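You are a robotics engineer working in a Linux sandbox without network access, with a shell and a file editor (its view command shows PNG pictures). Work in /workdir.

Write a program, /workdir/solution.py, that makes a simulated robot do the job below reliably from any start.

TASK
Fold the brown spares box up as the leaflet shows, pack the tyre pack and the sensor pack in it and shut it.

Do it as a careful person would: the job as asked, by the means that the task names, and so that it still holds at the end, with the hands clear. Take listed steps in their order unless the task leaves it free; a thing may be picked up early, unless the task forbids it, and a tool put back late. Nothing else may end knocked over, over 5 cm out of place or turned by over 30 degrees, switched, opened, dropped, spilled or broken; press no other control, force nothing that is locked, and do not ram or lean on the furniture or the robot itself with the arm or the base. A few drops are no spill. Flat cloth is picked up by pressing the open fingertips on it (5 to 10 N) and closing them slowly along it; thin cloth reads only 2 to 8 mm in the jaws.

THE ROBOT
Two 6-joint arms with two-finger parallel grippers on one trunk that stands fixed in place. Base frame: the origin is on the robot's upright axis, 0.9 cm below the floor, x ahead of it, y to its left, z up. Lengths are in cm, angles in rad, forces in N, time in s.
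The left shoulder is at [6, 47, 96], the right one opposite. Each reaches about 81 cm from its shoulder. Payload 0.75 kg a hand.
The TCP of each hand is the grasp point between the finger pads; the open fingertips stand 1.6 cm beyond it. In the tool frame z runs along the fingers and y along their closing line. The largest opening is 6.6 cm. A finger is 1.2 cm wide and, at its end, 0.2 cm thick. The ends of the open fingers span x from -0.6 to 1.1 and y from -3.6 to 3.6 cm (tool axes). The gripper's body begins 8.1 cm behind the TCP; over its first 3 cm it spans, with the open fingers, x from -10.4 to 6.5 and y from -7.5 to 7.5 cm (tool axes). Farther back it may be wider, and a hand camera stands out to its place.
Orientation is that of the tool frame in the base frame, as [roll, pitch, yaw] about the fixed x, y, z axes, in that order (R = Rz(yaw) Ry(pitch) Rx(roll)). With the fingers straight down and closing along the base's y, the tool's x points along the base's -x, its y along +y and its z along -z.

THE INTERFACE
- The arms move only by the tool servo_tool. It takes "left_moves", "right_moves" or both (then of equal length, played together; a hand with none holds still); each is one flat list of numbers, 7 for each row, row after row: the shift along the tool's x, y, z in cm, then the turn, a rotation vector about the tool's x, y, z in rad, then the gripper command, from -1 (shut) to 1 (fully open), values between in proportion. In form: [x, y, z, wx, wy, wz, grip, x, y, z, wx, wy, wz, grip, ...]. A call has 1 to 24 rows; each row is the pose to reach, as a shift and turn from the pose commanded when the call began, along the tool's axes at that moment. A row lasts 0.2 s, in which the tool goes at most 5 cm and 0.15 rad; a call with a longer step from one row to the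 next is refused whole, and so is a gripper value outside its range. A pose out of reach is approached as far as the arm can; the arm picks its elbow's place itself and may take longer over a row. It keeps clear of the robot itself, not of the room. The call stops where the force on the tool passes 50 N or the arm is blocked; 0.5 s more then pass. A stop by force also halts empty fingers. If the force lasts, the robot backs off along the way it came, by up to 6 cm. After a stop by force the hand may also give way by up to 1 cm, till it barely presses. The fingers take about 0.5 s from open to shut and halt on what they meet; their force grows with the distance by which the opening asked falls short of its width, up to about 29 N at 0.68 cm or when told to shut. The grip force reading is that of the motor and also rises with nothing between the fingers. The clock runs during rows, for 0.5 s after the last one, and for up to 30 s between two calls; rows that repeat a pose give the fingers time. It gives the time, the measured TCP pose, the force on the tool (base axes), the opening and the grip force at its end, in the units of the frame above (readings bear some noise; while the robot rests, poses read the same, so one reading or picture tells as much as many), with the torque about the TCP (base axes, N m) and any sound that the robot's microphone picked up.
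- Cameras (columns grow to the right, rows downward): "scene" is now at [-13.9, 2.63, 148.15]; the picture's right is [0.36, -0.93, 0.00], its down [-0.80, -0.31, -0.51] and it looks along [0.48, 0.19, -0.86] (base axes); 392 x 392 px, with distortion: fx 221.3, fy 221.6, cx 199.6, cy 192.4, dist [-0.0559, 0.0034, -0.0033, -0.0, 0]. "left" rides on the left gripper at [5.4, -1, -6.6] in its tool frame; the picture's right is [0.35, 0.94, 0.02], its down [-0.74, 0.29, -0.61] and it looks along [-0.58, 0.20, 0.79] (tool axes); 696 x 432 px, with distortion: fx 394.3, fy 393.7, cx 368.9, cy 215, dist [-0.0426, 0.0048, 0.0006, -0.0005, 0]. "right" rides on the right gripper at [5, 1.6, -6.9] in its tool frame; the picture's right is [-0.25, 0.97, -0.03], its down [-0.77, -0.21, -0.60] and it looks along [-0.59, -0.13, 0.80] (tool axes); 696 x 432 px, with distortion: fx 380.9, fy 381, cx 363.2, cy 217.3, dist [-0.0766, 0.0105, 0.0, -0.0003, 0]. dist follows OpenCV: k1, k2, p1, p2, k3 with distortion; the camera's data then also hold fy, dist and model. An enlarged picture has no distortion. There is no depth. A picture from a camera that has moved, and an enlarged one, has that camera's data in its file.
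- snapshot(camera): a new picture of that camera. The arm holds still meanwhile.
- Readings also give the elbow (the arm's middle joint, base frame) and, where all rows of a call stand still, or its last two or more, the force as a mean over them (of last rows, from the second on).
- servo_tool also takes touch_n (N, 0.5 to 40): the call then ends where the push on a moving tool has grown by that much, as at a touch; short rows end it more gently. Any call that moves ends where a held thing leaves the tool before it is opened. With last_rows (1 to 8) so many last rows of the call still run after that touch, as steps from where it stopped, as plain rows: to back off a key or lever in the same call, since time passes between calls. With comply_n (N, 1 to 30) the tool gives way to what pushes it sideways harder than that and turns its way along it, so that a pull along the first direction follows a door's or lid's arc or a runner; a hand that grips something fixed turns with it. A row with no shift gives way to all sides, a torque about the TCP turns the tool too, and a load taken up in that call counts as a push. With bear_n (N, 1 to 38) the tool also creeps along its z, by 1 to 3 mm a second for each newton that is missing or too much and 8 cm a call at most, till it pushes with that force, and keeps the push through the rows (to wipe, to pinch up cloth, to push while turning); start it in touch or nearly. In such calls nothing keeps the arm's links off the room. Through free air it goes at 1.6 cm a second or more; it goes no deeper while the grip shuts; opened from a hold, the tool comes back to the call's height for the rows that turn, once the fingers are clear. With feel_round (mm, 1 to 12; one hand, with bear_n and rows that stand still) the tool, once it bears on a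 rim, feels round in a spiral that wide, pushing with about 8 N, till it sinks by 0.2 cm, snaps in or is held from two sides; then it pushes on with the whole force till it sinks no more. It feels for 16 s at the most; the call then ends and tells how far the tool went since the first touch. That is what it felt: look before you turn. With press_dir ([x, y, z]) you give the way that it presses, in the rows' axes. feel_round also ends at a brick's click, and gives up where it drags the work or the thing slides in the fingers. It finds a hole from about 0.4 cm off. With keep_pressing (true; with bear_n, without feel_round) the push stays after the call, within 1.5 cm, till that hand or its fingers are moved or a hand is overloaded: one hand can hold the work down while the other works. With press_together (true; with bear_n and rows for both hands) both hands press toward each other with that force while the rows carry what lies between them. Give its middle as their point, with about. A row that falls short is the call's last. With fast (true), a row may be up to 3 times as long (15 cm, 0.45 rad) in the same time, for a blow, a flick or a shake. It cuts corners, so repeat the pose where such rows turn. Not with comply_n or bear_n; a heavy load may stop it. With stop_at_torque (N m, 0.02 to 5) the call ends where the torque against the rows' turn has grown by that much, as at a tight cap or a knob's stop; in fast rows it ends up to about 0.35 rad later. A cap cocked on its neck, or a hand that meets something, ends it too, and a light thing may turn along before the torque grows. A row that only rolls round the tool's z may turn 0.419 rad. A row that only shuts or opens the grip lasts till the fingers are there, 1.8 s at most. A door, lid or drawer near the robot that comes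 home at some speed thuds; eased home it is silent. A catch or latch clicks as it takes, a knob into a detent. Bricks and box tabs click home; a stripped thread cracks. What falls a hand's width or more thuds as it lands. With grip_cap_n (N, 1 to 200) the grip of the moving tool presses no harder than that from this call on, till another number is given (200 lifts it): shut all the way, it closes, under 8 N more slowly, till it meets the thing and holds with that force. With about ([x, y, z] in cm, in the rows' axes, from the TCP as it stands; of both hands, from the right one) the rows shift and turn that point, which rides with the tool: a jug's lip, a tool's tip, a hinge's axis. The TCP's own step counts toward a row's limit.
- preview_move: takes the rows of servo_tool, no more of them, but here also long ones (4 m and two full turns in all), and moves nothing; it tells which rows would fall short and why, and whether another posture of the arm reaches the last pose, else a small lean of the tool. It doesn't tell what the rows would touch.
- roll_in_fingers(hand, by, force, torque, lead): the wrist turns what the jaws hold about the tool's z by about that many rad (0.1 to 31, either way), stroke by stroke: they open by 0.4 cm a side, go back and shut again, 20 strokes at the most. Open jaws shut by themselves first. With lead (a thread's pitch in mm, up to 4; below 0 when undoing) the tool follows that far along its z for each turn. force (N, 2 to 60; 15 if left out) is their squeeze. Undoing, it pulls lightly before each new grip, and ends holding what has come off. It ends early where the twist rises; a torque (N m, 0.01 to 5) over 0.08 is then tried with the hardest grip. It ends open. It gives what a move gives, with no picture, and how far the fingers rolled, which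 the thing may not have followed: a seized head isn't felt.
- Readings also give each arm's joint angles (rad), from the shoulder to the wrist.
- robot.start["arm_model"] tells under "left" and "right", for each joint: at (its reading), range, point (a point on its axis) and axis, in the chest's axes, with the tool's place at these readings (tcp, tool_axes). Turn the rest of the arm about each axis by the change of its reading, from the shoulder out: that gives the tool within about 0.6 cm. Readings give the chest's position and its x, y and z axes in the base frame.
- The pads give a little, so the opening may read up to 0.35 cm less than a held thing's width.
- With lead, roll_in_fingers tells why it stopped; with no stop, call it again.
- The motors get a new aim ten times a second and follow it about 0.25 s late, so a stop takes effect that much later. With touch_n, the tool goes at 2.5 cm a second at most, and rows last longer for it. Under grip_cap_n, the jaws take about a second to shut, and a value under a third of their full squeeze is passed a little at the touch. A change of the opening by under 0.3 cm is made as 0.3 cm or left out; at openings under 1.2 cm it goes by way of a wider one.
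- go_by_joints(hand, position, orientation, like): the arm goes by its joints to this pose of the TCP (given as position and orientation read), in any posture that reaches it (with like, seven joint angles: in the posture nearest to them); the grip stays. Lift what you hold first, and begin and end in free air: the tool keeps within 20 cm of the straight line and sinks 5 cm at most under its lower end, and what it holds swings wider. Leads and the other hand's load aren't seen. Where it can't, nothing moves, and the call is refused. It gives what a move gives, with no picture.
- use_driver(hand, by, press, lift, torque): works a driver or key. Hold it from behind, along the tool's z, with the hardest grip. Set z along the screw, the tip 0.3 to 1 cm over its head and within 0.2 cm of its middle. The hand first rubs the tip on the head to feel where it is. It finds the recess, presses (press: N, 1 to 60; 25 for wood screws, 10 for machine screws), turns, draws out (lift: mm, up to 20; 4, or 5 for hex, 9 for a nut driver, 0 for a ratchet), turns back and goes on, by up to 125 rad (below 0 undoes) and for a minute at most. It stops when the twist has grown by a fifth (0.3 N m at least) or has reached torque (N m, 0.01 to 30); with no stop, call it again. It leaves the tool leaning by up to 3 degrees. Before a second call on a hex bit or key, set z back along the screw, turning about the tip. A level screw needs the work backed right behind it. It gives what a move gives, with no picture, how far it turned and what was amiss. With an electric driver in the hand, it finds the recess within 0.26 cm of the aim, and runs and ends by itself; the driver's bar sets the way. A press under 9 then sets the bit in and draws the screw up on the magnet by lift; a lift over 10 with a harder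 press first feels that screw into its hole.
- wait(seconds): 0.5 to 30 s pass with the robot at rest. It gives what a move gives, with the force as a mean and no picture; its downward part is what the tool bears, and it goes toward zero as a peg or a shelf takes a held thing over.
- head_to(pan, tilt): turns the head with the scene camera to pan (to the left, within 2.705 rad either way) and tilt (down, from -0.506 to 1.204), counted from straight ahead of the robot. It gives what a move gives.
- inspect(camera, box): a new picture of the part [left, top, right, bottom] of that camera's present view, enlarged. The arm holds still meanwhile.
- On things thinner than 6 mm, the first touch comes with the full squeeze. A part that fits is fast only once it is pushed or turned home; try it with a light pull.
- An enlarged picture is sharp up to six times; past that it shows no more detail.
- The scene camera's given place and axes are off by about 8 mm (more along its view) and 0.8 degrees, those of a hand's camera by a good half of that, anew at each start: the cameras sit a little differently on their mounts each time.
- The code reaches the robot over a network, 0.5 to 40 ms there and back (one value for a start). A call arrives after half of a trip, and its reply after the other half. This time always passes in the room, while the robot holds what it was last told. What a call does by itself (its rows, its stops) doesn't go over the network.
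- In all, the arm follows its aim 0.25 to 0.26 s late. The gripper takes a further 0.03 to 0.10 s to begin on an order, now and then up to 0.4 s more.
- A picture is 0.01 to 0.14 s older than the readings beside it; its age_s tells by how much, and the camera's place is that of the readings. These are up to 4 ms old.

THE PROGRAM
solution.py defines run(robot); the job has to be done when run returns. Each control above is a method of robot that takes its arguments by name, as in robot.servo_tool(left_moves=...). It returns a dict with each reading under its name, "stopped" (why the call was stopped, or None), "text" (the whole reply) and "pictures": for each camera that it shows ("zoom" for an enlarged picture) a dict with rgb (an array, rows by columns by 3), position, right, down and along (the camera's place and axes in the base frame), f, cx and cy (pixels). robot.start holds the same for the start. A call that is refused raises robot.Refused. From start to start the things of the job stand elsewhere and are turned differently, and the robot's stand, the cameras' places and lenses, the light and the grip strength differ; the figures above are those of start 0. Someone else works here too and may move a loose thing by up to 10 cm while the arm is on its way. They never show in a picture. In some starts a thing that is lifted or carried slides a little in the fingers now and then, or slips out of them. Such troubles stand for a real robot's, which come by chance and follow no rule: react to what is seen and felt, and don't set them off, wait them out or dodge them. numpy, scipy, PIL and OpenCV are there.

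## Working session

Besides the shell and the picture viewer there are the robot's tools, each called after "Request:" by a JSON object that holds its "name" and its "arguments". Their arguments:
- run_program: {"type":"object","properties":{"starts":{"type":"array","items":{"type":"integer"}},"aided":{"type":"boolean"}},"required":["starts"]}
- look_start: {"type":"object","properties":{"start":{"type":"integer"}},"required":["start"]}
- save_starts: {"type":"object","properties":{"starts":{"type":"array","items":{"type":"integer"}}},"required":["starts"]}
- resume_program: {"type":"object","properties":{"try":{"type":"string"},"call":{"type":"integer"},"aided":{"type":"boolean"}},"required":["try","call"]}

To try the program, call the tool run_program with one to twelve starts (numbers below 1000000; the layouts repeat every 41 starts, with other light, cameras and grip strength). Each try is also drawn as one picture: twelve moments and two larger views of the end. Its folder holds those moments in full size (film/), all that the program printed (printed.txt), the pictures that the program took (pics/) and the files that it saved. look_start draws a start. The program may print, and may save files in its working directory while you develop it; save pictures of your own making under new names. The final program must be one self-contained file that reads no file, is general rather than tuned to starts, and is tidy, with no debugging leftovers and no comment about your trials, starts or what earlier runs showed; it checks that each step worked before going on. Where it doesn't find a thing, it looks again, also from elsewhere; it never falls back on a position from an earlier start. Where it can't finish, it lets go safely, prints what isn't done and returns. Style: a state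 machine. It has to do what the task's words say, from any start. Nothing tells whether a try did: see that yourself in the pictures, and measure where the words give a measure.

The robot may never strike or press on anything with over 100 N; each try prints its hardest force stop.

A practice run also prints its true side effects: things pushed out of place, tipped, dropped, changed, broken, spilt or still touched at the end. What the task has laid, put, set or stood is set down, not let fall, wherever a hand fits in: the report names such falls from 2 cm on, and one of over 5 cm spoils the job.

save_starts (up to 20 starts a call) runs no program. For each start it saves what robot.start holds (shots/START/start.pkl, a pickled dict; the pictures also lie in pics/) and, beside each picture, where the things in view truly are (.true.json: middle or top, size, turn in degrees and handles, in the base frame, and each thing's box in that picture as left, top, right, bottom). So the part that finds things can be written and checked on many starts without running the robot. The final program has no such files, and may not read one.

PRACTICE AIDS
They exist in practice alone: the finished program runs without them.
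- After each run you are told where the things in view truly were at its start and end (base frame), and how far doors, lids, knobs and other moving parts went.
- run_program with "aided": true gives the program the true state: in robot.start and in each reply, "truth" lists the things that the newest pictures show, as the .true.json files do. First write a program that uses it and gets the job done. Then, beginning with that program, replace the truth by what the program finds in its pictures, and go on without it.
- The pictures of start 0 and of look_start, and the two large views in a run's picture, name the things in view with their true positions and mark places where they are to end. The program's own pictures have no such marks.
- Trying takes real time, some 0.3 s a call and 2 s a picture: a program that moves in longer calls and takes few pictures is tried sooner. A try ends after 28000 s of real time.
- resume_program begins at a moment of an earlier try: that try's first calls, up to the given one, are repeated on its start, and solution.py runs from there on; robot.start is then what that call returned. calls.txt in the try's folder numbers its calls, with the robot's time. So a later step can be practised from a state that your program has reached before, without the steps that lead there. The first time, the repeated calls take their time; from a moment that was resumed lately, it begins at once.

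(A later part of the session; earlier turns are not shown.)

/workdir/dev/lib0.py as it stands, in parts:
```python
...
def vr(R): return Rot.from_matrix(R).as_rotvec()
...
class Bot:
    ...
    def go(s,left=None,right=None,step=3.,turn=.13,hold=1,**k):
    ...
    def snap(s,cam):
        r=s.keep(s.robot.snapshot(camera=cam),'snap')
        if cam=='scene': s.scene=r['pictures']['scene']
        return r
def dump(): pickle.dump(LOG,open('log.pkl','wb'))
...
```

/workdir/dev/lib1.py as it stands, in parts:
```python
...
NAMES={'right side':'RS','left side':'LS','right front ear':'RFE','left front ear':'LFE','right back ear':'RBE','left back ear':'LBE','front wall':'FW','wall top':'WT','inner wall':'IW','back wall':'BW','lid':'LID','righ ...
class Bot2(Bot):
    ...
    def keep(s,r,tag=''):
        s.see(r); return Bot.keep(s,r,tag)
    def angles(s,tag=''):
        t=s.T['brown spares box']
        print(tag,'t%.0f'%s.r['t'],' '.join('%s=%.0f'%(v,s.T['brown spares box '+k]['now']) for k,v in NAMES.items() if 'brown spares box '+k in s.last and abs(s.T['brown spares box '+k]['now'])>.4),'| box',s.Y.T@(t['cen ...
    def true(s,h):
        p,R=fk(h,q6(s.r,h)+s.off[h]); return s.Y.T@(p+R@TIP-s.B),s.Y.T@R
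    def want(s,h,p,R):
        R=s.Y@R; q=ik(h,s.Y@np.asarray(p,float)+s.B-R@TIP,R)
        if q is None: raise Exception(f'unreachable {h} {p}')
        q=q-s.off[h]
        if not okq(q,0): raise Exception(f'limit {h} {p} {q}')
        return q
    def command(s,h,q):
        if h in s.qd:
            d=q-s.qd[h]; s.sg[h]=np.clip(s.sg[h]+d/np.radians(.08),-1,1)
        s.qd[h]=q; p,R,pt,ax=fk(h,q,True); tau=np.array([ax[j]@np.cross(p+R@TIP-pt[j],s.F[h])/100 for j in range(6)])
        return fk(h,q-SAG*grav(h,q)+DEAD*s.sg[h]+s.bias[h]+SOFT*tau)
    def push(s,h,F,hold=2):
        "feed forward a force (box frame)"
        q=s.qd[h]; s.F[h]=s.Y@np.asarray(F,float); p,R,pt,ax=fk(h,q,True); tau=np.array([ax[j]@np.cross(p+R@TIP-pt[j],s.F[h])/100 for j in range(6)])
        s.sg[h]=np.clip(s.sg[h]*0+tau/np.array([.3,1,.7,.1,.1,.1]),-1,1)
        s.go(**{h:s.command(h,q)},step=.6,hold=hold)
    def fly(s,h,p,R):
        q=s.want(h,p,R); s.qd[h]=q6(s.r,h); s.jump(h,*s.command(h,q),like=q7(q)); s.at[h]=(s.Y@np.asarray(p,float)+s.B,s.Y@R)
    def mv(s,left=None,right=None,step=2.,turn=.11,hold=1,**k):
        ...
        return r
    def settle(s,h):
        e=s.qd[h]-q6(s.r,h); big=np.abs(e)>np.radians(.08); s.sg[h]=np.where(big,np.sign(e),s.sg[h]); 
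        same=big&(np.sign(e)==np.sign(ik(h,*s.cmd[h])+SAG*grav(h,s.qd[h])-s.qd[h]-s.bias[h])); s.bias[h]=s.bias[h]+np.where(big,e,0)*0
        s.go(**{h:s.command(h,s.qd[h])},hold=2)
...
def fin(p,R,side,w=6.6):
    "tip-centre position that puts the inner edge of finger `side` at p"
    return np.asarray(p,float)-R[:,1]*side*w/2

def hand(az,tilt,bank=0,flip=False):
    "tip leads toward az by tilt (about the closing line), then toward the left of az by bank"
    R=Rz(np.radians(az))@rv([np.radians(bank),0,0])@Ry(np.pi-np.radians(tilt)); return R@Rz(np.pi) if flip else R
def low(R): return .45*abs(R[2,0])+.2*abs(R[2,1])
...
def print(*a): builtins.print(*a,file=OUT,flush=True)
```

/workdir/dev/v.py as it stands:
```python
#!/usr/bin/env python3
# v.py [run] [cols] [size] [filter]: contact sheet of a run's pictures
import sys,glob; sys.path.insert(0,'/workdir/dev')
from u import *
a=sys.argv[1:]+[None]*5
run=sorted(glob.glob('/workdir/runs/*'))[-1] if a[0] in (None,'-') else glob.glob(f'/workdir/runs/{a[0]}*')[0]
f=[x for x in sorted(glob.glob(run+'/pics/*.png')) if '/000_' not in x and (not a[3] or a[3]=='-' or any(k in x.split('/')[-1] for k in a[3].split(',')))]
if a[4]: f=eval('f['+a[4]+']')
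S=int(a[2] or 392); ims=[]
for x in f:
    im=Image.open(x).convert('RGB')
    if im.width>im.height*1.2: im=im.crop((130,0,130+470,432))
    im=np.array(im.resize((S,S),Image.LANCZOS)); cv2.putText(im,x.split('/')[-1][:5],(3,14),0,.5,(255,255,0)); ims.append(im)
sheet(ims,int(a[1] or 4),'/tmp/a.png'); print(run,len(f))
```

Request:
{"name": "run_program", "arguments": {"starts": [18], "aided": true}}

```text
start 18: the program ran to its end; ended at 28 s after 19 calls; force stops 0; side effects: spares box is still touched; picture: runs/006_start18/film.png
truly, at the start (base frame, cm): brown spares box middle [39.9, 3.4, 74.7], turned 6.0 degrees; tyre pack middle [34.4, -36.0, 75.5], turned -93.0 degrees; brown spares box inside top [39.8, 3.5, 74.9], turned 6.0 degrees; sensor pack middle [40.4, -24.4, 75.4], turned 104.0 degrees; brown spares box back wall middle [38.7, 14.6, 74.7], turned to -0.0 degrees (shut 90.0, open 0.0); brown spares box left side middle [28.6, 2.2, 74.7], turned to 0.0 degrees (shut 90.0, open 0.0); brown spares box left back ear middle [27.5, 13.4, 74.7], turned to 0.0 degrees (shut 90.0, open 0.0); brown spares box right side middle [51.1, 4.5, 74.7], turned to -0.0 degrees (shut 90.0, open 0.0); brown spares box front wall middle [41.0, -7.9, 74.7], turned to -0.0 degrees (shut 90.0, open 0.0); brown spares box left front ear middle [29.8, -9.0, 74.7], turned to -0.0 degrees (shut 90.0, open 0.0); brown spares box right back ear middle [49.9, 15.7, 74.7], turned to 0.0 degrees (shut 90.0, open 0.0); brown spares box lid middle [37.6, 25.4, 74.7], turned to 0.0 degrees (shut 90.0, open 0.0); brown spares box left lid wing middle [27.4, 24.7, 74.7], turned to 0.0 degrees (shut 90.0, open 0.0); brown spares box wall top middle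 [41.3, -10.9, 74.7], turned to -0.0 degrees (shut 90.0, open 0.0); brown spares box inner wall middle [41.6, -13.8, 74.7], turned to -0.0 degrees (shut 90.0, open 0.0); brown spares box right front ear middle [52.2, -6.7, 74.7], turned to -0.0 degrees (shut 90.0, open 0.0)
truly, at the end (base frame, cm): brown spares box middle [39.9, 3.3, 74.7], turned 6.0 degrees; tyre pack middle [34.4, -36.0, 75.5], turned -93.0 degrees; brown spares box inside top [39.9, 3.5, 74.9], turned 6.0 degrees; sensor pack middle [40.4, -24.4, 75.4], turned 104.0 degrees; brown spares box back wall middle [38.8, 14.6, 74.7], turned to 0.0 degrees (shut 90.0, open 0.0); brown spares box left side middle [28.7, 2.1, 74.7], turned to 0.0 degrees (shut 90.0, open 0.0); brown spares box left front ear middle [29.8, -9.1, 74.7], turned to 0.0 degrees (shut 90.0, open 0.0); brown spares box right back ear middle [50.0, 15.6, 74.7], turned to 0.0 degrees (shut 90.0, open 0.0); brown spares box right side middle [51.2, 4.4, 74.7], turned to 0.0 degrees (shut 90.0, open 0.0); brown spares box left back ear middle [27.6, 13.3, 74.7], turned to 0.0 degrees (shut 90.0, open 0.0); brown spares box lid middle [37.7, 25.3, 74.7], turned to -0.0 degrees (shut 90.0, open 0.0); brown spares box front wall middle [41.1, -8.0, 74.7], turned to -0.0 degrees (shut 90.0, open 0.0); brown spares box wall top middle [41.4, -11.0, 74.7], turned to -0.0 degrees (shut 90.0, open 0.0); brown spares box right lid wing middle [47.9, 26.7, 74.7], turned to 0.0 degrees (shut 90.0, open 0.0); brown spares box inner wall middle [41.7, -13.9, 74.7], turned to -0.0 degrees (shut 90.0, open 0.0); brown spares box left lid wing middle [27.4, 24.6, 74.7], turned to 0.0 degrees (shut 90.0, open 0.0)
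truly, parts that move: brown spares box back wall turns from 90 (shut) to 0 (open) degrees: -0 at the start, -0 to -0 on the way, 0 at the end; brown spares box left side turns from 90 (shut) to 0 (open) degrees: 0 at the start, 0 to 0 on the way, 0 at the end; brown spares box left back ear turns from 90 (shut) to 0 (open) degrees: 0 at the start, 0 to 0 on the way, 0 at the end; brown spares box right side turns from 90 (shut) to 0 (open) degrees: -0 at the start, -0 to -0 on the way, 0 at the end; brown spares box front wall turns from 90 (shut) to 0 (open) degrees: -0 at the start, -0 to -0 on the way, -0 at the end; brown spares box left front ear turns from 90 (shut) to 0 (open) degrees: -0 at the start, -0 to -0 on the way, 0 at the end; brown spares box right back ear turns from 90 (shut) to 0 (open) degrees: 0 at the start, 0 to 0 on the way, 0 at the end; brown spares box lid turns from 90 (shut) to 0 (open) degrees: 0 at the start, 0 to 0 on the way, -0 at the end
```

```bash
cd /workdir; dev/v.py - 5 360; dev/o
```

```text
/workdir/runs/006_start18 5
 l p [2.04 5.95 0.68] err [ 0.04 -0.05  0.1 ] dq [-0.1 -0.  -0.2 -1.1  0.3  1. ] F [-6.  5.  7.] w 0.0
 l p [2.12 5.87 0.69] err [ 0.12 -0.13  0.1 ] dq [-0.1  0.1 -0.3 -0.4  0.3  0.5] F [ 1. -2. 11.] w 0.0
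 t7  | box [-0.01 -0.1   0.12] -0.0 0
 r p [-11.8   -2.     8.63] err [-0.03 -0.   -0.06] dq [ 0.1  0.   0.1 -0.4 -0.2  0.3] F [1. 2. 5.] w 6.6
 r p [-11.97  -2.05   0.97] err [-0.19 -0.05  0.12] dq [ 0.1 -0.3  0.3  0.1  0.1 -0.5] F [ -8. -13.  13.] w 6.6
 r p [-11.97  -1.97   0.87] err [-1.99  0.03  0.02] dq [ 1.3 -1.   1.6  1.2  1.4 -1.3] F [-21. -25.  23.] w 6.6
 t13  | box [-0.01 -0.1   0.12] -0.0 0
 r p [-9.59 -2.01  1.73] err [ 0.18 -0.01  0.04] dq [-0.1  0.  -0.1 -0.3 -0.3  0.1] F [-2. -1. -5.] w 6.6
 t14  | box [-0.01 -0.1   0.12] -0.0 0
 r p [-9.2  -2.    2.41] err [ 0.07  0.   -0.27] dq [ 0.   0.4 -0.2 -0.4 -0.1  0.3] F [-2.  0. -6.] w 6.6
 t16  | box [-0.01 -0.1   0.12] -0.0 0
 r p [-8.25 -1.86  3.27] err [ 0.02  0.14 -0.21] dq [ 0.1  0.5 -0.5 -0.9  0.   0.8] F [-2. -1. -6.] w 6.6
 t17  | box [-0.01 -0.1   0.12] -0.0 0
 r p [-6.67 -1.98  4.19] err [0.1  0.02 0.01] dq [-0.   0.1 -0.2 -0.2 -0.   0.3] F [-7. -7.  2.] w 6.6
 t19  | box [-0.01 -0.1   0.12] -0.0 0
 r p [-5.66 -1.93  4.5 ] err [-0.09  0.07  0.01] dq [ 0.2 -0.  -0.  -0.3 -0.   0.2] F [-8. -9.  2.] w 6.6
 t20  | box [-0.01 -0.1   0.12] -0.0 0
 r p [-11.78  -2.11   3.99] err [-0.01 -0.11 -0.2 ] dq [ 0.   0.2 -0.  -1.2  0.   1.5] F [ 7.  7. -6.] w 6.6
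 t22  | box [-0.01 -0.1   0.12] -0.0 0
 t28  | box [-0.01 -0.1   0.12] -0.0 0
 t28  | box [-0.01 -0.1   0.12] -0.0 0
```

View /tmp/a.png

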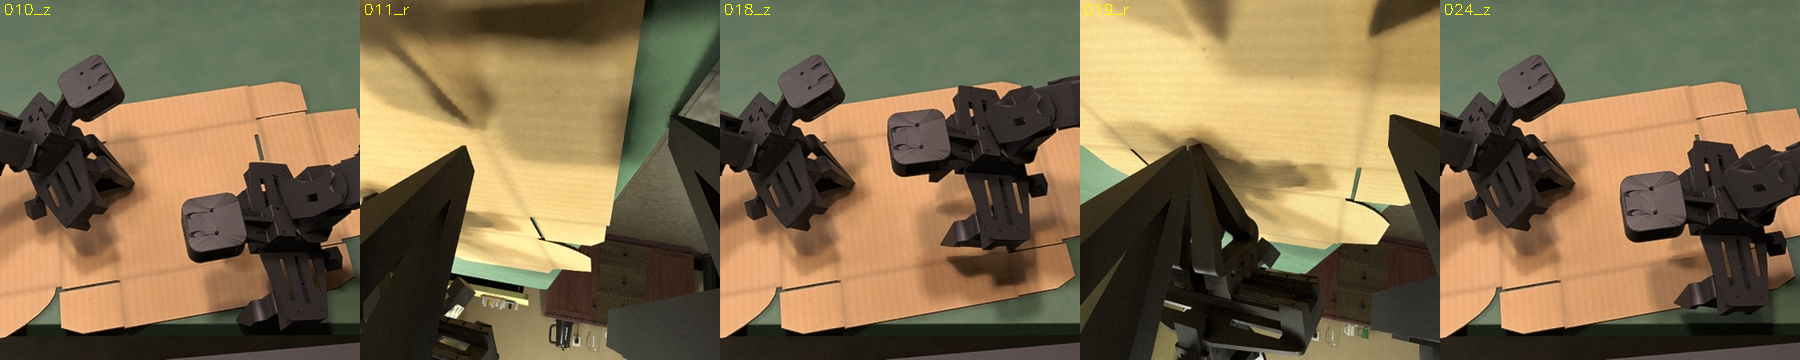

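```bash
cd /workdir; cat >> dev/lib1.py <<'E'
def showf(b,h,side,tag=''):
    p,R=b.true(h); f=p+R[:,1]*side*b.r[h+'_width']/2-[0,0,low(R)]
    a=' '.join('%s=%.0f'%(v,b.T['brown spares box '+k]['now']) for k,v in NAMES.items() if 'brown spares box '+k in b.last and abs(b.T['brown spares box '+k]['now'])>.4)
    t=b.T['brown spares box']
    print(tag,h[0],'fin',f,'err',p-b.Y.T@(b.at[h][0]-b.B),'F',(b.Y.T@b.r[h+'_force']).round(0),a,'| box',(b.Y.T@(t['centre']-b.B)).round(1),round(t['yaw']-np.degrees(vr(b.Y)[2])),t['tilt'])
E
cat > dev/e3.py <<'E'
def run(robot):
  try:
    b=Bot2(robot)
    RL=hand(-75,40)
    b.fly('left',[0,4,8],RL)
    b.mv(left=([0,4,2],None,-1),hold=1)
    b.mv(left=([0,4,.3+low(RL)],),step=.7)
    b.push('left',[0,0,-8])
    R=hand(90,30,-12); V=-7
    def to(u,z,step=.3,**k): b.mv(right=(fin([u,V,z+low(R)],R,1),),step=step,**k); showf(b,'right',1,(u,z))
    b.fly('right',fin([-14.5,V,8],R,1),R)
    to(-14.5,1,1.5); to(-14.5,.3); to(-14.5,.1);to(-14.2,.1); to(-13.9,.1); to(-13.6,.1); to(-13.3,.1)
    b.snap('right')
    for u,z in ((-13.3,.4),(-13.2,1),(-12.5,2),(-11.5,2.8),(-10,3.5),(-8.8,3.8)): to(u,z)
    b.z(); b.snap('right')
    to(-15,3.5,1)
    b.keep(robot.wait(seconds=5)); b.angles()
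    b.z(); b.angles()
  finally: dump()
E
cat dev/lib0.py dev/lib1.py dev/e3.py > solution.py
```

```text
(no output)
```

Request:
{"name": "run_program", "arguments": {"starts": [18], "aided": true}}

```text
start 18: the program ran to its end; ended at 34 s after 24 calls; force stops 0; side effects: spares box is still touched; picture: runs/007_start18/film.png
truly, at the start (base frame, cm): brown spares box middle [39.9, 3.4, 74.7], turned 6.0 degrees; tyre pack middle [34.4, -36.0, 75.5], turned -93.0 degrees; brown spares box inside top [39.8, 3.5, 74.9], turned 6.0 degrees; sensor pack middle [40.4, -24.4, 75.4], turned 104.0 degrees; brown spares box back wall middle [38.7, 14.6, 74.7], turned to -0.0 degrees (shut 90.0, open 0.0); brown spares box left side middle [28.6, 2.2, 74.7], turned to 0.0 degrees (shut 90.0, open 0.0); brown spares box left back ear middle [27.5, 13.4, 74.7], turned to 0.0 degrees (shut 90.0, open 0.0); brown spares box right side middle [51.1, 4.5, 74.7], turned to -0.0 degrees (shut 90.0, open 0.0); brown spares box front wall middle [41.0, -7.9, 74.7], turned to -0.0 degrees (shut 90.0, open 0.0); brown spares box left front ear middle [29.8, -9.0, 74.7], turned to -0.0 degrees (shut 90.0, open 0.0); brown spares box right back ear middle [49.9, 15.7, 74.7], turned to 0.0 degrees (shut 90.0, open 0.0); brown spares box lid middle [37.6, 25.4, 74.7], turned to 0.0 degrees (shut 90.0, open 0.0); brown spares box left lid wing middle [27.4, 24.7, 74.7], turned to 0.0 degrees (shut 90.0, open 0.0); brown spares box wall top middle [41.3, -10.9, 74.7], turned to -0.0 degrees (shut 90.0, open 0.0); brown spares box inner wall middle [41.6, -13.8, 74.7], turned to -0.0 degrees (shut 90.0, open 0.0); brown spares box right front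 ear middle [52.2, -6.7, 74.7], turned to -0.0 degrees (shut 90.0, open 0.0)
truly, at the end (base frame, cm): brown spares box middle [39.9, 3.3, 74.7], turned 6.0 degrees; tyre pack middle [34.4, -36.0, 75.5], turned -93.0 degrees; brown spares box inside top [39.9, 3.5, 74.9], turned 6.0 degrees; sensor pack middle [40.4, -24.4, 75.4], turned 104.0 degrees; brown spares box back wall middle [38.7, 14.6, 74.7], turned to 0.0 degrees (shut 90.0, open 0.0); brown spares box left front ear middle [29.8, -9.1, 74.7], turned to 0.0 degrees (shut 90.0, open 0.0); brown spares box left side middle [28.7, 2.1, 74.7], turned to 0.0 degrees (shut 90.0, open 0.0); brown spares box right side middle [51.2, 4.5, 74.7], turned to 0.0 degrees (shut 90.0, open 0.0); brown spares box right back ear middle [50.0, 15.7, 74.7], turned to 0.0 degrees (shut 90.0, open 0.0); brown spares box left back ear middle [27.5, 13.3, 74.7], turned to 0.0 degrees (shut 90.0, open 0.0); brown spares box front wall middle [41.1, -8.0, 74.7], turned to 0.0 degrees (shut 90.0, open 0.0); brown spares box wall top middle [41.4, -10.9, 74.7], turned to -0.0 degrees (shut 90.0, open 0.0); brown spares box inner wall middle [41.7, -13.9, 74.7], turned to -0.0 degrees (shut 90.0, open 0.0); brown spares box lid middle [37.6, 25.3, 74.7], turned to -0.0 degrees (shut 90.0, open 0.0); brown spares box right front ear middle [52.3, -6.7, 74.7], turned to 0.0 degrees (shut 90.0, open 0.0); brown spares box right lid wing middle [47.8, 26.7, 74.7], turned to 0.0 degrees (shut 90.0, open 0.0)
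truly, parts that move: brown spares box back wall turns from 90 (shut) to 0 (open) degrees: -0 at the start, -0 to -0 on the way, 0 at the end; brown spares box left side turns from 90 (shut) to 0 (open) degrees: 0 at the start, 0 to 0 on the way, 0 at the end; brown spares box left back ear turns from 90 (shut) to 0 (open) degrees: 0 at the start, 0 to 0 on the way, 0 at the end; brown spares box right side turns from 90 (shut) to 0 (open) degrees: -0 at the start, -0 to -0 on the way, 0 at the end; brown spares box front wall turns from 90 (shut) to 0 (open) degrees: -0 at the start, -0 to -0 on the way, 0 at the end; brown spares box left front ear turns from 90 (shut) to 0 (open) degrees: -0 at the start, -0 to -0 on the way, 0 at the end; brown spares box right back ear turns from 90 (shut) to 0 (open) degrees: 0 at the start, 0 to 0 on the way, 0 at the end; brown spares box lid turns from 90 (shut) to 0 (open) degrees: 0 at the start, 0 to 0 on the way, -0 at the end
```

```bash
cd /workdir; dev/v.py - 5 360; dev/o
```

```text
/workdir/runs/007_start18 4
(-14.5, 1) r fin [-14.83  -7.17   0.91] err [-0.33 -0.13 -0.1 ] F [-1. -2.  4.]  | box [-0.  -0.1  0.1] 0 0
(-14.5, 0.3) r fin [-14.63  -6.97   0.31] err [-0.13  0.04  0.02] F [-1. -4.  5.]  | box [-0.  -0.1  0.1] 0 0
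(-14.5, 0.1) r fin [-14.64  -7.02   0.1 ] err [-0.14 -0.01  0.01] F [-2. -4.  6.]  | box [-0.  -0.1  0.1] 0 0
(-14.2, 0.1) r fin [-14.62  -7.08   0.03] err [-0.42 -0.04 -0.11] F [-10. -11.   9.]  | box [-0.  -0.1  0.1] 0 0
(-13.9, 0.1) r fin [-14.52  -7.04   0.07] err [-0.62  0.02 -0.07] F [-13. -16.  17.]  | box [-0.  -0.1  0.1] 0 0
(-13.6, 0.1) r fin [-14.61  -7.05   0.02] err [-1.    0.03 -0.14] F [-15. -16.  17.]  | box [-0.  -0.1  0.1] 0 0
(-13.3, 0.1) r fin [-14.6   -7.03   0.04] err [-1.28  0.05 -0.13] F [-17. -18.  16.]  | box [-0.  -0.1  0.1] 0 0
(-13.3, 0.4) r fin [-13.96  -6.96   0.25] err [-0.65  0.07 -0.19] F [-6. -3. -2.]  | box [-0.  -0.1  0.1] 0 0
(-13.2, 1) r fin [-13.15  -7.1    0.96] err [ 0.05 -0.11 -0.06] F [-2.  0. -6.]  | box [-0.  -0.1  0.1] 0 0
(-12.5, 2) r fin [-12.64  -6.97   1.86] err [-0.13  0.03 -0.16] F [-3. -1. -6.]  | box [-0.  -0.1  0.1] 0 0
(-11.5, 2.8) r fin [-11.63  -7.07   2.56] err [-0.13 -0.05 -0.24] F [-2.  0. -7.]  | box [-0.  -0.1  0.1] 0 0
(-10, 3.5) r fin [-10.13  -7.02   3.47] err [-0.13 -0.02 -0.03] F [-6. -7.  2.]  | box [-0.  -0.1  0.1] 0 0
(-8.8, 3.8) r fin [-8.94 -7.04  3.83] err [-0.14 -0.04  0.02] F [-7. -8.  3.]  | box [-0.  -0.1  0.1] 0 0
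(-15, 3.5) r fin [-14.93  -7.1    3.49] err [ 0.07 -0.1  -0.01] F [ 7.  8. -5.]  | box [-0.  -0.1  0.1] 0 0
 t34  | box [-0.01 -0.1   0.12] -0.0 0
 t34  | box [-0.01 -0.1   0.12] -0.0 0
```

View /tmp/a.png

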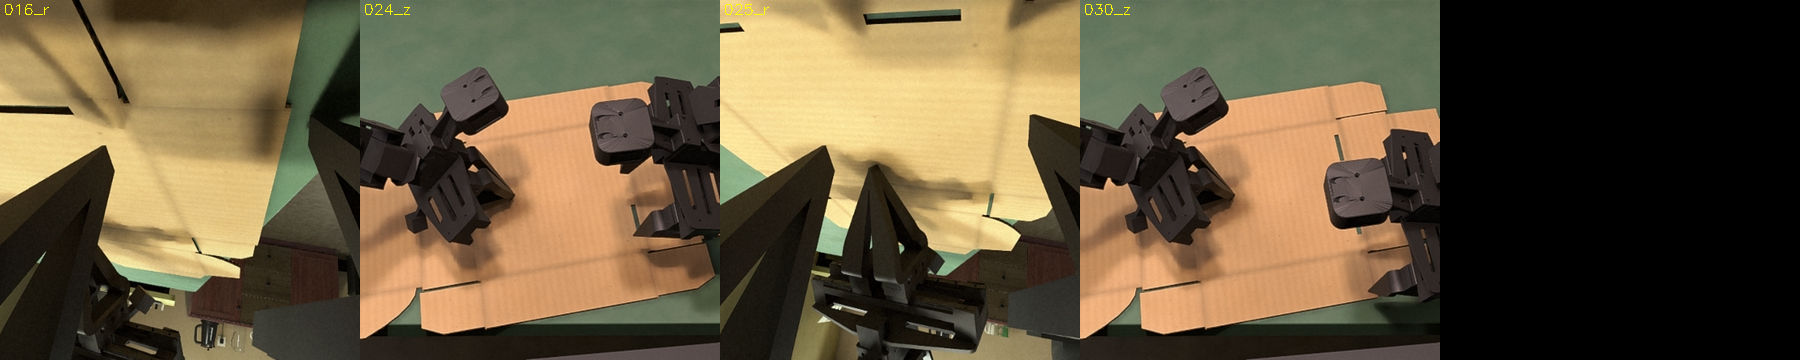

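```bash
cd /workdir; cat > dev/e3.py <<'E'
def run(robot):
  try:
    b=Bot2(robot)
    RL=hand(-75,45)
    b.fly('left',[2,-1,8],RL)
    b.mv(left=([2,-1,2],None,-1),hold=1)
    b.mv(left=([2,-1,.3+low(RL)],),step=.7)
    b.push('left',[0,0,-14])
    R=hand(90,35,-12); V=-5
    def to(u,z,step=.3,**k): b.mv(right=(fin([u,V,z+low(R)],R,1),),step=step,**k); showf(b,'right',1,(u,z))
    b.fly('right',fin([-14.3,V,8],R,1),R)
    to(-14.3,1,1.5); to(-14.3,.3); to(-14.2,.12); to(-14,.12)
    for F in (2,4,6):
        b.push('right',[F,0,0]); showf(b,'right',1,F)
    b.snap('right')
    for u,z in ((-13.9,.3),(-13.9,.6),(-13.8,1),(-13.5,2)): to(u,z)
    b.F['right']*=0
    for u,z in ((-11.5,2.8),(-10,3.5),(-8.8,3.8)): to(u,z)
    b.z(); b.snap('right')
    to(-15,3.5,1)
    b.keep(robot.wait(seconds=5)); b.angles()
    b.z(); b.angles()
  finally: dump()
E
cat dev/lib0.py dev/lib1.py dev/e3.py > solution.py
```

```text
(no output)
```

Request:
{"name": "run_program", "arguments": {"starts": [18], "aided": true}}

```text
start 18: the program ran to its end; ended at 36 s after 25 calls; force stops 0; side effects: spares box is still touched; picture: runs/008_start18/film.png
truly, at the start (base frame, cm): brown spares box middle [39.9, 3.4, 74.7], turned 6.0 degrees; tyre pack middle [34.4, -36.0, 75.5], turned -93.0 degrees; brown spares box inside top [39.8, 3.5, 74.9], turned 6.0 degrees; sensor pack middle [40.4, -24.4, 75.4], turned 104.0 degrees; brown spares box back wall middle [38.7, 14.6, 74.7], turned to -0.0 degrees (shut 90.0, open 0.0); brown spares box left side middle [28.6, 2.2, 74.7], turned to 0.0 degrees (shut 90.0, open 0.0); brown spares box left back ear middle [27.5, 13.4, 74.7], turned to 0.0 degrees (shut 90.0, open 0.0); brown spares box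 right side middle [51.1, 4.5, 74.7], turned to -0.0 degrees (shut 90.0, open 0.0); brown spares box front wall middle [41.0, -7.9, 74.7], turned to -0.0 degrees (shut 90.0, open 0.0); brown spares box left front ear middle [29.8, -9.0, 74.7], turned to -0.0 degrees (shut 90.0, open 0.0); brown spares box right back ear middle [49.9, 15.7, 74.7], turned to 0.0 degrees (shut 90.0, open 0.0); brown spares box lid middle [37.6, 25.4, 74.7], turned to 0.0 degrees (shut 90.0, open 0.0); brown spares box left lid wing middle [27.4, 24.7, 74.7], turned to 0.0 degrees (shut 90.0, open 0.0); brown spares box wall top middle [41.3, -10.9, 74.7], turned to -0.0 degrees (shut 90.0, open 0.0); brown spares box inner wall middle [41.6, -13.8, 74.7], turned to -0.0 degrees (shut 90.0, open 0.0); brown spares box right front ear middle [52.2, -6.7, 74.7], turned to -0.0 degrees (shut 90.0, open 0.0)
truly, at the end (base frame, cm): brown spares box middle [40.0, 3.4, 74.7], turned 6.0 degrees; tyre pack middle [34.4, -36.0, 75.5], turned -93.0 degrees; brown spares box inside top [40.0, 3.6, 74.9], turned 6.0 degrees; brown spares box left front ear middle [29.9, -8.9, 74.7], turned to 0.0 degrees (shut 90.0, open 0.0); brown spares box left side middle [28.7, 2.3, 74.7], turned to 0.1 degrees (shut 90.0, open 0.0); brown spares box right side middle [51.3, 4.6, 74.7], turned to 0.0 degrees (shut 90.0, open 0.0); brown spares box front wall middle [41.2, -7.8, 74.7], turned to 0.1 degrees (shut 90.0, open 0.0); brown spares box back wall middle [38.8, 14.7, 74.7], turned to 0.0 degrees (shut 90.0, open 0.0); brown spares box wall top middle [41.5, -10.8, 74.7], turned to -0.0 degrees (shut 90.0, open 0.0); brown spares box right front ear middle [52.4, -6.6, 74.7], turned to 0.0 degrees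 (shut 90.0, open 0.0); brown spares box right back ear middle [50.1, 15.8, 74.7], turned to 0.0 degrees (shut 90.0, open 0.0); brown spares box inner wall middle [41.8, -13.7, 74.7], turned to -0.0 degrees (shut 90.0, open 0.0); brown spares box left back ear middle [27.6, 13.5, 74.7], turned to 0.0 degrees (shut 90.0, open 0.0); brown spares box lid middle [37.7, 25.4, 74.7], turned to -0.0 degrees (shut 90.0, open 0.0); brown spares box right lid wing middle [47.9, 26.8, 74.7], turned to 0.0 degrees (shut 90.0, open 0.0); brown spares box left lid wing middle [27.5, 24.7, 74.7], turned to 0.0 degrees (shut 90.0, open 0.0)
truly, parts that move: brown spares box back wall turns from 90 (shut) to 0 (open) degrees: -0 at the start, -0 to -0 on the way, 0 at the end; brown spares box left side turns from 90 (shut) to 0 (open) degrees: 0 at the start, 0 to 6.9 on the way, 0.1 at the end; brown spares box left back ear turns from 90 (shut) to 0 (open) degrees: 0 at the start, 0 to 0 on the way, 0 at the end; brown spares box right side turns from 90 (shut) to 0 (open) degrees: -0 at the start, -0 to -0 on the way, 0 at the end; brown spares box front wall turns from 90 (shut) to 0 (open) degrees: -0 at the start, -0 to 0.1 on the way, 0.1 at the end; brown spares box left front ear turns from 90 (shut) to 0 (open) degrees: -0 at the start, -0 to -0 on the way, 0 at the end; brown spares box right back ear turns from 90 (shut) to 0 (open) degrees: 0 at the start, 0 to 0 on the way, 0 at the end; brown spares box lid turns from 90 (shut) to 0 (open) degrees: 0 at the start, 0 to 0 on the way, -0 at the end
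```

```bash
cd /workdir; dev/v.py - 4 360; dev/o
```

```text
/workdir/runs/008_start18 4
(-14.3, 1) r fin [-14.4   -5.08   0.97] err [-0.1  -0.09 -0.03] F [-4. -4.  5.]  | box [-0.  -0.1  0.1] 0 0
(-14.3, 0.3) r fin [-14.4   -4.98   0.21] err [-0.1   0.03 -0.08] F [-4. -6.  7.]  | box [-0.  -0.1  0.1] 0 0
(-14.2, 0.12) r fin [-14.42  -4.96   0.13] err [-0.22  0.07  0.02] F [-6. -6.  5.]  | box [-0.  -0.1  0.1] 0 0
(-14, 0.12) r fin [-14.35  -4.92   0.1 ] err [-0.35  0.1  -0.04] F [-9. -9. 10.]  | box [-0.  -0.1  0.1] 0 0
2 r fin [-13.91  -4.92   0.21] err [0.09 0.07 0.08] F [-5. -3.  1.]  | box [-0.  -0.1  0.1] 0 0
4 r fin [-13.89  -4.98   0.18] err [0.1  0.02 0.06] F [-6. -1. -3.]  | box [-0.  -0.1  0.1] 0 0
6 r fin [-13.79  -4.87   0.25] err [0.2  0.13 0.16] F [-5.  2. -1.] LS=1 | box [ 0.1 -0.   0.1] 0 0
(-13.9, 0.3) r fin [-13.8   -4.84   0.28] err [ 0.1   0.14 -0.02] F [-7.  3. -5.] LS=1 | box [ 0.1 -0.   0.1] 0 0
(-13.9, 0.6) r fin [-13.74  -4.93   0.51] err [ 0.17  0.03 -0.11] F [-3.  8. -8.] LS=4 | box [ 0.1 -0.   0.1] 0 0
(-13.8, 1) r fin [-13.74  -4.91   0.88] err [ 0.06  0.07 -0.14] F [-6.  3. -7.] LS=7 | box [ 0.1 -0.   0.1] 0 0
(-13.5, 2) r fin [-11.2   -5.85   2.31] err [ 2.28 -1.02  0.36] F [ 0. -1. -6.]  | box [ 0.1 -0.   0.1] 0 0
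(-11.5, 2.8) r fin [-11.6   -5.08   2.77] err [-0.1  -0.07 -0.04] F [-5. -5.  4.]  | box [ 0.1 -0.   0.1] 0 0
(-10, 3.5) r fin [-10.14  -4.95   3.5 ] err [-0.14  0.05 -0.01] F [-8. -7.  3.]  | box [ 0.1 -0.   0.1] 0 0
(-8.8, 3.8) r fin [-8.88 -4.93  3.86] err [-0.08  0.07  0.05] F [-7. -7.  3.]  | box [ 0.1 -0.   0.1] 0 0
(-15, 3.5) r fin [-15.04  -5.03   3.32] err [-0.04 -0.03 -0.17] F [ 8.  7. -6.]  | box [ 0.1 -0.   0.1] 0 0
 t36  | box [ 0.1  -0.01  0.12] -0.0 0
 t36  | box [ 0.1  -0.01  0.12] -0.0 0
```

View /tmp/a.png

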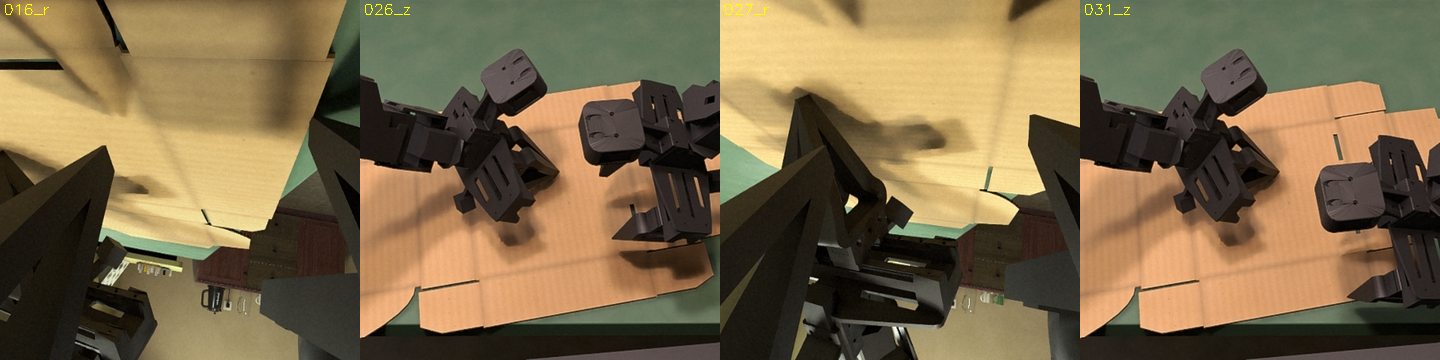

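```bash
cd /workdir; ls dev runs; cat > dev/e3.py <<'E'
def run(robot):
  try:
    b=Bot2(robot)
    RL=hand(-75,45)
    b.fly('left',[2,-2,8],RL)
    b.mv(left=([2,-2,2],None,-1),hold=1)
    b.mv(left=([2,-2,.3+low(RL)],),step=.7)
    b.push('left',[0,0,-16])
    R=hand(90,35,-18); V=-5
    def to(u,z,step=.3,**k): b.mv(right=(fin([u,V,z+low(R)],R,1),),step=step,**k); showf(b,'right',1,(u,z))
    b.fly('right',fin([-14.3,V,8],R,1),R)
    to(-14.3,1,1.5); to(-14.2,.2); to(-13.95,.12)
    for F in ([2,0,0],[3,0,-6],[4,0,-12],[8,0,-10],[9,0,-4],[9,0,0]):
        b.push('right',F); showf(b,'right',1,F)
    for u,z in ((-13.9,.3),(-13.9,.6),(-13.8,1),(-13.7,1.5)): to(u,z)
    b.F['right']*=0.3
    for u,z in ((-11.5,2.8),(-10,3.5),(-8.8,3.8)): to(u,z)
    b.z(); b.snap('right')
    b.F['right']*=0
    to(-15,3.5,1)
    b.keep(robot.wait(seconds=5)); b.angles()
    b.z(); b.angles()
  finally: dump()
E
cat dev/lib0.py dev/lib1.py dev/e3.py > solution.py
```

```text
dev:
e1.py
e2.py
e3.py
fit0.py
lib0.py
lib1.py
o
t1.py
t2.py
t3.py
t4.py
u.py
v.py

runs:
002_start0
003_start18
004_start18
005_start18
006_start18
007_start18
008_start18
```

Request:
{"name": "run_program", "arguments": {"starts": [18], "aided": true}}

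```text
start 18: the program ran to its end; ended at 41 s after 26 calls; force stops 0; side effects: spares box is still touched; picture: runs/009_start18/film.png
truly, at the start (base frame, cm): brown spares box middle [39.9, 3.4, 74.7], turned 6.0 degrees; tyre pack middle [34.4, -36.0, 75.5], turned -93.0 degrees; brown spares box inside top [39.8, 3.5, 74.9], turned 6.0 degrees; sensor pack middle [40.4, -24.4, 75.4], turned 104.0 degrees; brown spares box back wall middle [38.7, 14.6, 74.7], turned to -0.0 degrees (shut 90.0, open 0.0); brown spares box left side middle [28.6, 2.2, 74.7], turned to 0.0 degrees (shut 90.0, open 0.0); brown spares box left back ear middle [27.5, 13.4, 74.7], turned to 0.0 degrees (shut 90.0, open 0.0); brown spares box right side middle [51.1, 4.5, 74.7], turned to -0.0 degrees (shut 90.0, open 0.0); brown spares box front wall middle [41.0, -7.9, 74.7], turned to -0.0 degrees (shut 90.0, open 0.0); brown spares box left front ear middle [29.8, -9.0, 74.7], turned to -0.0 degrees (shut 90.0, open 0.0); brown spares box right back ear middle [49.9, 15.7, 74.7], turned to 0.0 degrees (shut 90.0, open 0.0); brown spares box lid middle [37.6, 25.4, 74.7], turned to 0.0 degrees (shut 90.0, open 0.0); brown spares box left lid wing middle [27.4, 24.7, 74.7], turned to 0.0 degrees (shut 90.0, open 0.0); brown spares box wall top middle [41.3, -10.9, 74.7], turned to -0.0 degrees (shut 90.0, open 0.0); brown spares box inner wall middle [41.6, -13.8, 74.7], turned to -0.0 degrees (shut 90.0, open 0.0); brown spares box right front ear middle [52.2, -6.7, 74.7], turned to -0.0 degrees (shut 90.0, open 0.0)
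truly, at the end (base frame, cm): brown spares box middle [40.1, 3.5, 74.7], turned 7.0 degrees; tyre pack middle [34.4, -36.0, 75.5], turned -93.0 degrees; brown spares box inside top [40.1, 3.7, 74.9], turned 7.0 degrees; brown spares box left front ear middle [30.3, -9.1, 74.7], turned to 0.0 degrees (shut 90.0, open 0.0); brown spares box left side middle [28.9, 2.1, 74.7], turned to 0.0 degrees (shut 90.0, open 0.0); brown spares box right side middle [51.4, 4.9, 74.7], turned to 0.0 degrees (shut 90.0, open 0.0); brown spares box front wall middle [41.5, -7.7, 74.7], turned to 0.0 degrees (shut 90.0, open 0.0); brown spares box back wall middle [38.7, 14.8, 74.7], turned to 0.0 degrees (shut 90.0, open 0.0); brown spares box wall top middle [41.9, -10.7, 74.7], turned to -0.0 degrees (shut 90.0, open 0.0); brown spares box right front ear middle [52.7, -6.2, 74.7], turned to 0.1 degrees (shut 90.0, open 0.0); brown spares box right back ear middle [50.0, 16.1, 74.7], turned to 0.0 degrees (shut 90.0, open 0.0); brown spares box inner wall middle [42.3, -13.6, 74.7], turned to -0.0 degrees (shut 90.0, open 0.0); brown spares box left back ear middle [27.5, 13.3, 74.7], turned to 0.0 degrees (shut 90.0, open 0.0); brown spares box lid middle [37.4, 25.5, 74.7], turned to -0.0 degrees (shut 90.0, open 0.0); brown spares box right lid wing middle [47.5, 27.1, 74.7], turned to 0.0 degrees (shut 90.0, open 0.0); brown spares box left lid wing middle [27.2, 24.5, 74.7], turned to 0.0 degrees (shut 90.0, open 0.0)
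truly, parts that move: brown spares box back wall turns from 90 (shut) to 0 (open) degrees: -0 at the start, -0 to -0 on the way, 0 at the end; brown spares box left side turns from 90 (shut) to 0 (open) degrees: 0 at the start, 0 to 11.3 on the way, 0 at the end; brown spares box left back ear turns from 90 (shut) to 0 (open) degrees: 0 at the start, 0 to 0 on the way, 0 at the end; brown spares box right side turns from 90 (shut) to 0 (open) degrees: -0 at the start, -0 to -0 on the way, 0 at the end; brown spares box front wall turns from 90 (shut) to 0 (open) degrees: -0 at the start, -0 to -0 on the way, 0 at the end; brown spares box left front ear turns from 90 (shut) to 0 (open) degrees: -0 at the start, -0 to -0 on the way, 0 at the end; brown spares box right back ear turns from 90 (shut) to 0 (open) degrees: 0 at the start, 0 to 0 on the way, 0 at the end; brown spares box lid turns from 90 (shut) to 0 (open) degrees: 0 at the start, 0 to 0 on the way, -0 at the end
```

```bash
cd /workdir; dev/v.py - 4 360; dev/o
```

```text
/workdir/runs/009_start18 3
(-14.3, 1) r fin [-14.5   -5.02   0.98] err [-0.19 -0.01 -0.04] F [-3. -6.  6.]  | box [-0.  -0.1  0.1] 0 0
(-14.2, 0.2) r fin [-14.41  -4.93   0.14] err [-0.2   0.08 -0.07] F [-4. -4.  6.]  | box [-0.  -0.1  0.1] 0 0
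(-13.95, 0.12) r fin [-14.14  -4.94   0.15] err [-0.19  0.06  0.04] F [-7. -7. 10.]  | box [-0.  -0.1  0.1] 0 0
[2, 0, 0] r fin [-13.87  -4.96   0.23] err [0.08 0.04 0.12] F [-4. -4.  4.]  | box [-0.  -0.1  0.1] 0 0
[3, 0, -6] r fin [-13.94  -4.96   0.19] err [0.02 0.   0.04] F [-4. -1. 11.]  | box [-0.  -0.1  0.1] 0 0
[4, 0, -12] r fin [-13.9   -4.94   0.16] err [ 0.05 -0.   -0.01] F [-6.  2. 13.]  | box [-0.  -0.1  0.1] 0 0
[8, 0, -10] r fin [-13.81  -4.97   0.23] err [ 0.15 -0.04  0.07] F [-11.   1.  12.]  | box [-0.  -0.1  0.1] 0 0
[9, 0, -4] r fin [-13.94  -5.     0.17] err [ 0.02 -0.02  0.02] F [-14.  -5.  10.]  | box [-0.  -0.1  0.1] 0 0
[9, 0, 0] r fin [-13.56  -5.02   0.24] err [ 0.39 -0.06  0.12] F [-7.  2. -4.]  | box [0.2 0.1 0.1] 1 0
(-13.9, 0.3) r fin [-13.59  -5.09   0.24] err [ 0.31 -0.14 -0.07] F [-7.  3. -5.] LS=1 | box [0.2 0.1 0.1] 1 0
(-13.9, 0.6) r fin [-13.62  -5.05   0.48] err [ 0.29 -0.08 -0.12] F [-5.  7. -8.] LS=3 | box [0.2 0.1 0.1] 1 0
(-13.8, 1) r fin [-13.53  -5.13   0.77] err [ 0.28 -0.17 -0.25] F [-6.  4. -6.] LS=7 | box [0.2 0.1 0.1] 1 0
(-13.7, 1.5) r fin [-13.37  -5.15   1.18] err [ 0.33 -0.21 -0.34] F [-4.  5. -5.] LS=11 | box [0.2 0.1 0.1] 1 0
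(-11.5, 2.8) r fin [-10.78  -5.43   2.81] err [ 0.72 -0.5   0.02] F [-0.  0. -4.]  | box [0.2 0.1 0.1] 1 0
(-10, 3.5) r fin [-9.19 -5.4   3.63] err [ 0.8  -0.48  0.15] F [-7. -6.  4.]  | box [0.2 0.1 0.1] 1 0
(-8.8, 3.8) r fin [-7.94 -5.37  3.86] err [ 0.85 -0.44  0.08] F [-7. -6.  4.]  | box [0.2 0.1 0.1] 1 0
(-15, 3.5) r fin [-15.    -5.06   3.39] err [ 0.   -0.07 -0.11] F [ 7.  7. -6.]  | box [0.2 0.1 0.1] 1 0
 t41  | box [0.21 0.08 0.12] 1.0 0
 t41  | box [0.21 0.08 0.12] 1.0 0
```

```bash
cd /workdir; python3 - <<'E'
s=open('dev/lib1.py').read()
s=s.replace("""    def settle(s,h):""","""    def play(s,hold=1,**W):
        "W[h]: list of (p,R,grip,F), one row each"
        rows={}
        for h,w in W.items():
            rows[h]=[]
            for p,R,g,F in w:
                s.F[h]=s.Y@np.asarray(F,float); rows[h].append((*s.command(h,s.want(h,p,R)),g))
            s.at[h]=(s.Y@np.asarray(p,float)+s.B,s.Y@R)
        return s.go(**rows,step=4.8,turn=.145,hold=hold)
    def settle(s,h):""")
open('dev/lib1.py','w').write(s)
E
cat > dev/e3.py <<'E'
def run(robot):
  try:
    b=Bot2(robot)
    RL=hand(-75,45)
    b.fly('left',[3,-1,8],RL)
    b.mv(left=([3,-1,2],None,-1),hold=1)
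    b.mv(left=([3,-1,.3+low(RL)],),step=.7)
    b.push('left',[0,0,-16])
    R=hand(90,35,-5); V=-5
    def to(u,z,step=.3,**k): b.mv(right=(fin([u,V,z+low(R)],R,1),),step=step,**k); showf(b,'right',1,(u,z))
    def arc(a0,a1,N):
        b.play(right=[(fin([-8.65-5.27*np.cos(a),V,.12+5.27*np.sin(a)+low(R)],R,1),R,1,[N*np.cos(a),0,-N*np.sin(a)+1]) for a in np.radians(np.arange(a0+5,a1+1,5))]); showf(b,'right',1,a1)
    b.fly('right',fin([-14.3,V,8],R,1),R)
    to(-14.3,1,1.5); to(-14.2,.2); to(-13.95,.12)
    for F in ([2,0,0],[4,0,-6],[6,0,-2]):
        b.push('right',F); showf(b,'right',1,F)
    arc(0,20,6); b.snap('right'); arc(20,40,6); b.snap('right'); arc(40,60,6)
    b.z(); b.snap('right')
    b.F['right']*=0
    to(-15,5.5,1)
    b.keep(robot.wait(seconds=5)); b.angles()
    b.z(); b.angles()
  finally: dump()
E
cat dev/lib0.py dev/lib1.py dev/e3.py > solution.py
```

```text
(no output)
```

Request:
{"name": "run_program", "arguments": {"starts": [18], "aided": true}}

```text
start 18: the program ran to its end; ended at 30 s after 21 calls; force stops 0; side effects: spares box is still touched; picture: runs/010_start18/film.png
truly, at the start (base frame, cm): brown spares box middle [39.9, 3.4, 74.7], turned 6.0 degrees; tyre pack middle [34.4, -36.0, 75.5], turned -93.0 degrees; brown spares box inside top [39.8, 3.5, 74.9], turned 6.0 degrees; sensor pack middle [40.4, -24.4, 75.4], turned 104.0 degrees; brown spares box back wall middle [38.7, 14.6, 74.7], turned to -0.0 degrees (shut 90.0, open 0.0); brown spares box left side middle [28.6, 2.2, 74.7], turned to 0.0 degrees (shut 90.0, open 0.0); brown spares box left back ear middle [27.5, 13.4, 74.7], turned to 0.0 degrees (shut 90.0, open 0.0); brown spares box right side middle [51.1, 4.5, 74.7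], turned to -0.0 degrees (shut 90.0, open 0.0); brown spares box front wall middle [41.0, -7.9, 74.7], turned to -0.0 degrees (shut 90.0, open 0.0); brown spares box left front ear middle [29.8, -9.0, 74.7], turned to -0.0 degrees (shut 90.0, open 0.0); brown spares box right back ear middle [49.9, 15.7, 74.7], turned to 0.0 degrees (shut 90.0, open 0.0); brown spares box lid middle [37.6, 25.4, 74.7], turned to 0.0 degrees (shut 90.0, open 0.0); brown spares box left lid wing middle [27.4, 24.7, 74.7], turned to 0.0 degrees (shut 90.0, open 0.0); brown spares box wall top middle [41.3, -10.9, 74.7], turned to -0.0 degrees (shut 90.0, open 0.0); brown spares box inner wall middle [41.6, -13.8, 74.7], turned to -0.0 degrees (shut 90.0, open 0.0); brown spares box right front ear middle [52.2, -6.7, 74.7], turned to -0.0 degrees (shut 90.0, open 0.0)
truly, at the end (base frame, cm): brown spares box middle [39.9, 3.3, 74.7], turned 6.0 degrees; tyre pack middle [34.4, -36.0, 75.5], turned -93.0 degrees; brown spares box inside top [39.9, 3.5, 74.9], turned 6.0 degrees; sensor pack middle [40.4, -24.4, 75.4], turned 104.0 degrees; brown spares box right side middle [51.2, 4.5, 74.7], turned to 0.0 degrees (shut 90.0, open 0.0); brown spares box left front ear middle [29.8, -9.0, 74.7], turned to 0.0 degrees (shut 90.0, open 0.0); brown spares box left side middle [28.7, 2.2, 74.7], turned to 0.1 degrees (shut 90.0, open 0.0); brown spares box back wall middle [38.8, 14.6, 74.7], turned to 0.0 degrees (shut 90.0, open 0.0); brown spares box front wall middle [41.1, -7.9, 74.7], turned to 0.0 degrees (shut 90.0, open 0.0); brown spares box right back ear middle [50.0, 15.7, 74.7], turned to 0.0 degrees (shut 90.0, open 0.0); brown spares box right front ear middle [52.3,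 -6.7, 74.7], turned to 0.0 degrees (shut 90.0, open 0.0); brown spares box wall top middle [41.4, -10.9, 74.7], turned to -0.0 degrees (shut 90.0, open 0.0); brown spares box inner wall middle [41.7, -13.8, 74.7], turned to -0.0 degrees (shut 90.0, open 0.0); brown spares box left back ear middle [27.5, 13.4, 74.7], turned to 0.0 degrees (shut 90.0, open 0.0); brown spares box lid middle [37.7, 25.3, 74.7], turned to -0.0 degrees (shut 90.0, open 0.0); brown spares box right lid wing middle [47.8, 26.7, 74.7], turned to 0.0 degrees (shut 90.0, open 0.0)
truly, parts that move: brown spares box back wall turns from 90 (shut) to 0 (open) degrees: -0 at the start, -0 to -0 on the way, 0 at the end; brown spares box left side turns from 90 (shut) to 0 (open) degrees: 0 at the start, 0 to 13.2 on the way, 0.1 at the end; brown spares box left back ear turns from 90 (shut) to 0 (open) degrees: 0 at the start, 0 to 0 on the way, 0 at the end; brown spares box right side turns from 90 (shut) to 0 (open) degrees: -0 at the start, -0 to -0 on the way, 0 at the end; brown spares box front wall turns from 90 (shut) to 0 (open) degrees: -0 at the start, -0 to -0 on the way, 0 at the end; brown spares box left front ear turns from 90 (shut) to 0 (open) degrees: -0 at the start, -0 to -0 on the way, 0 at the end; brown spares box right back ear turns from 90 (shut) to 0 (open) degrees: 0 at the start, 0 to 0 on the way, 0 at the end; brown spares box lid turns from 90 (shut) to 0 (open) degrees: 0 at the start, 0 to 0 on the way, -0 at the end
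```

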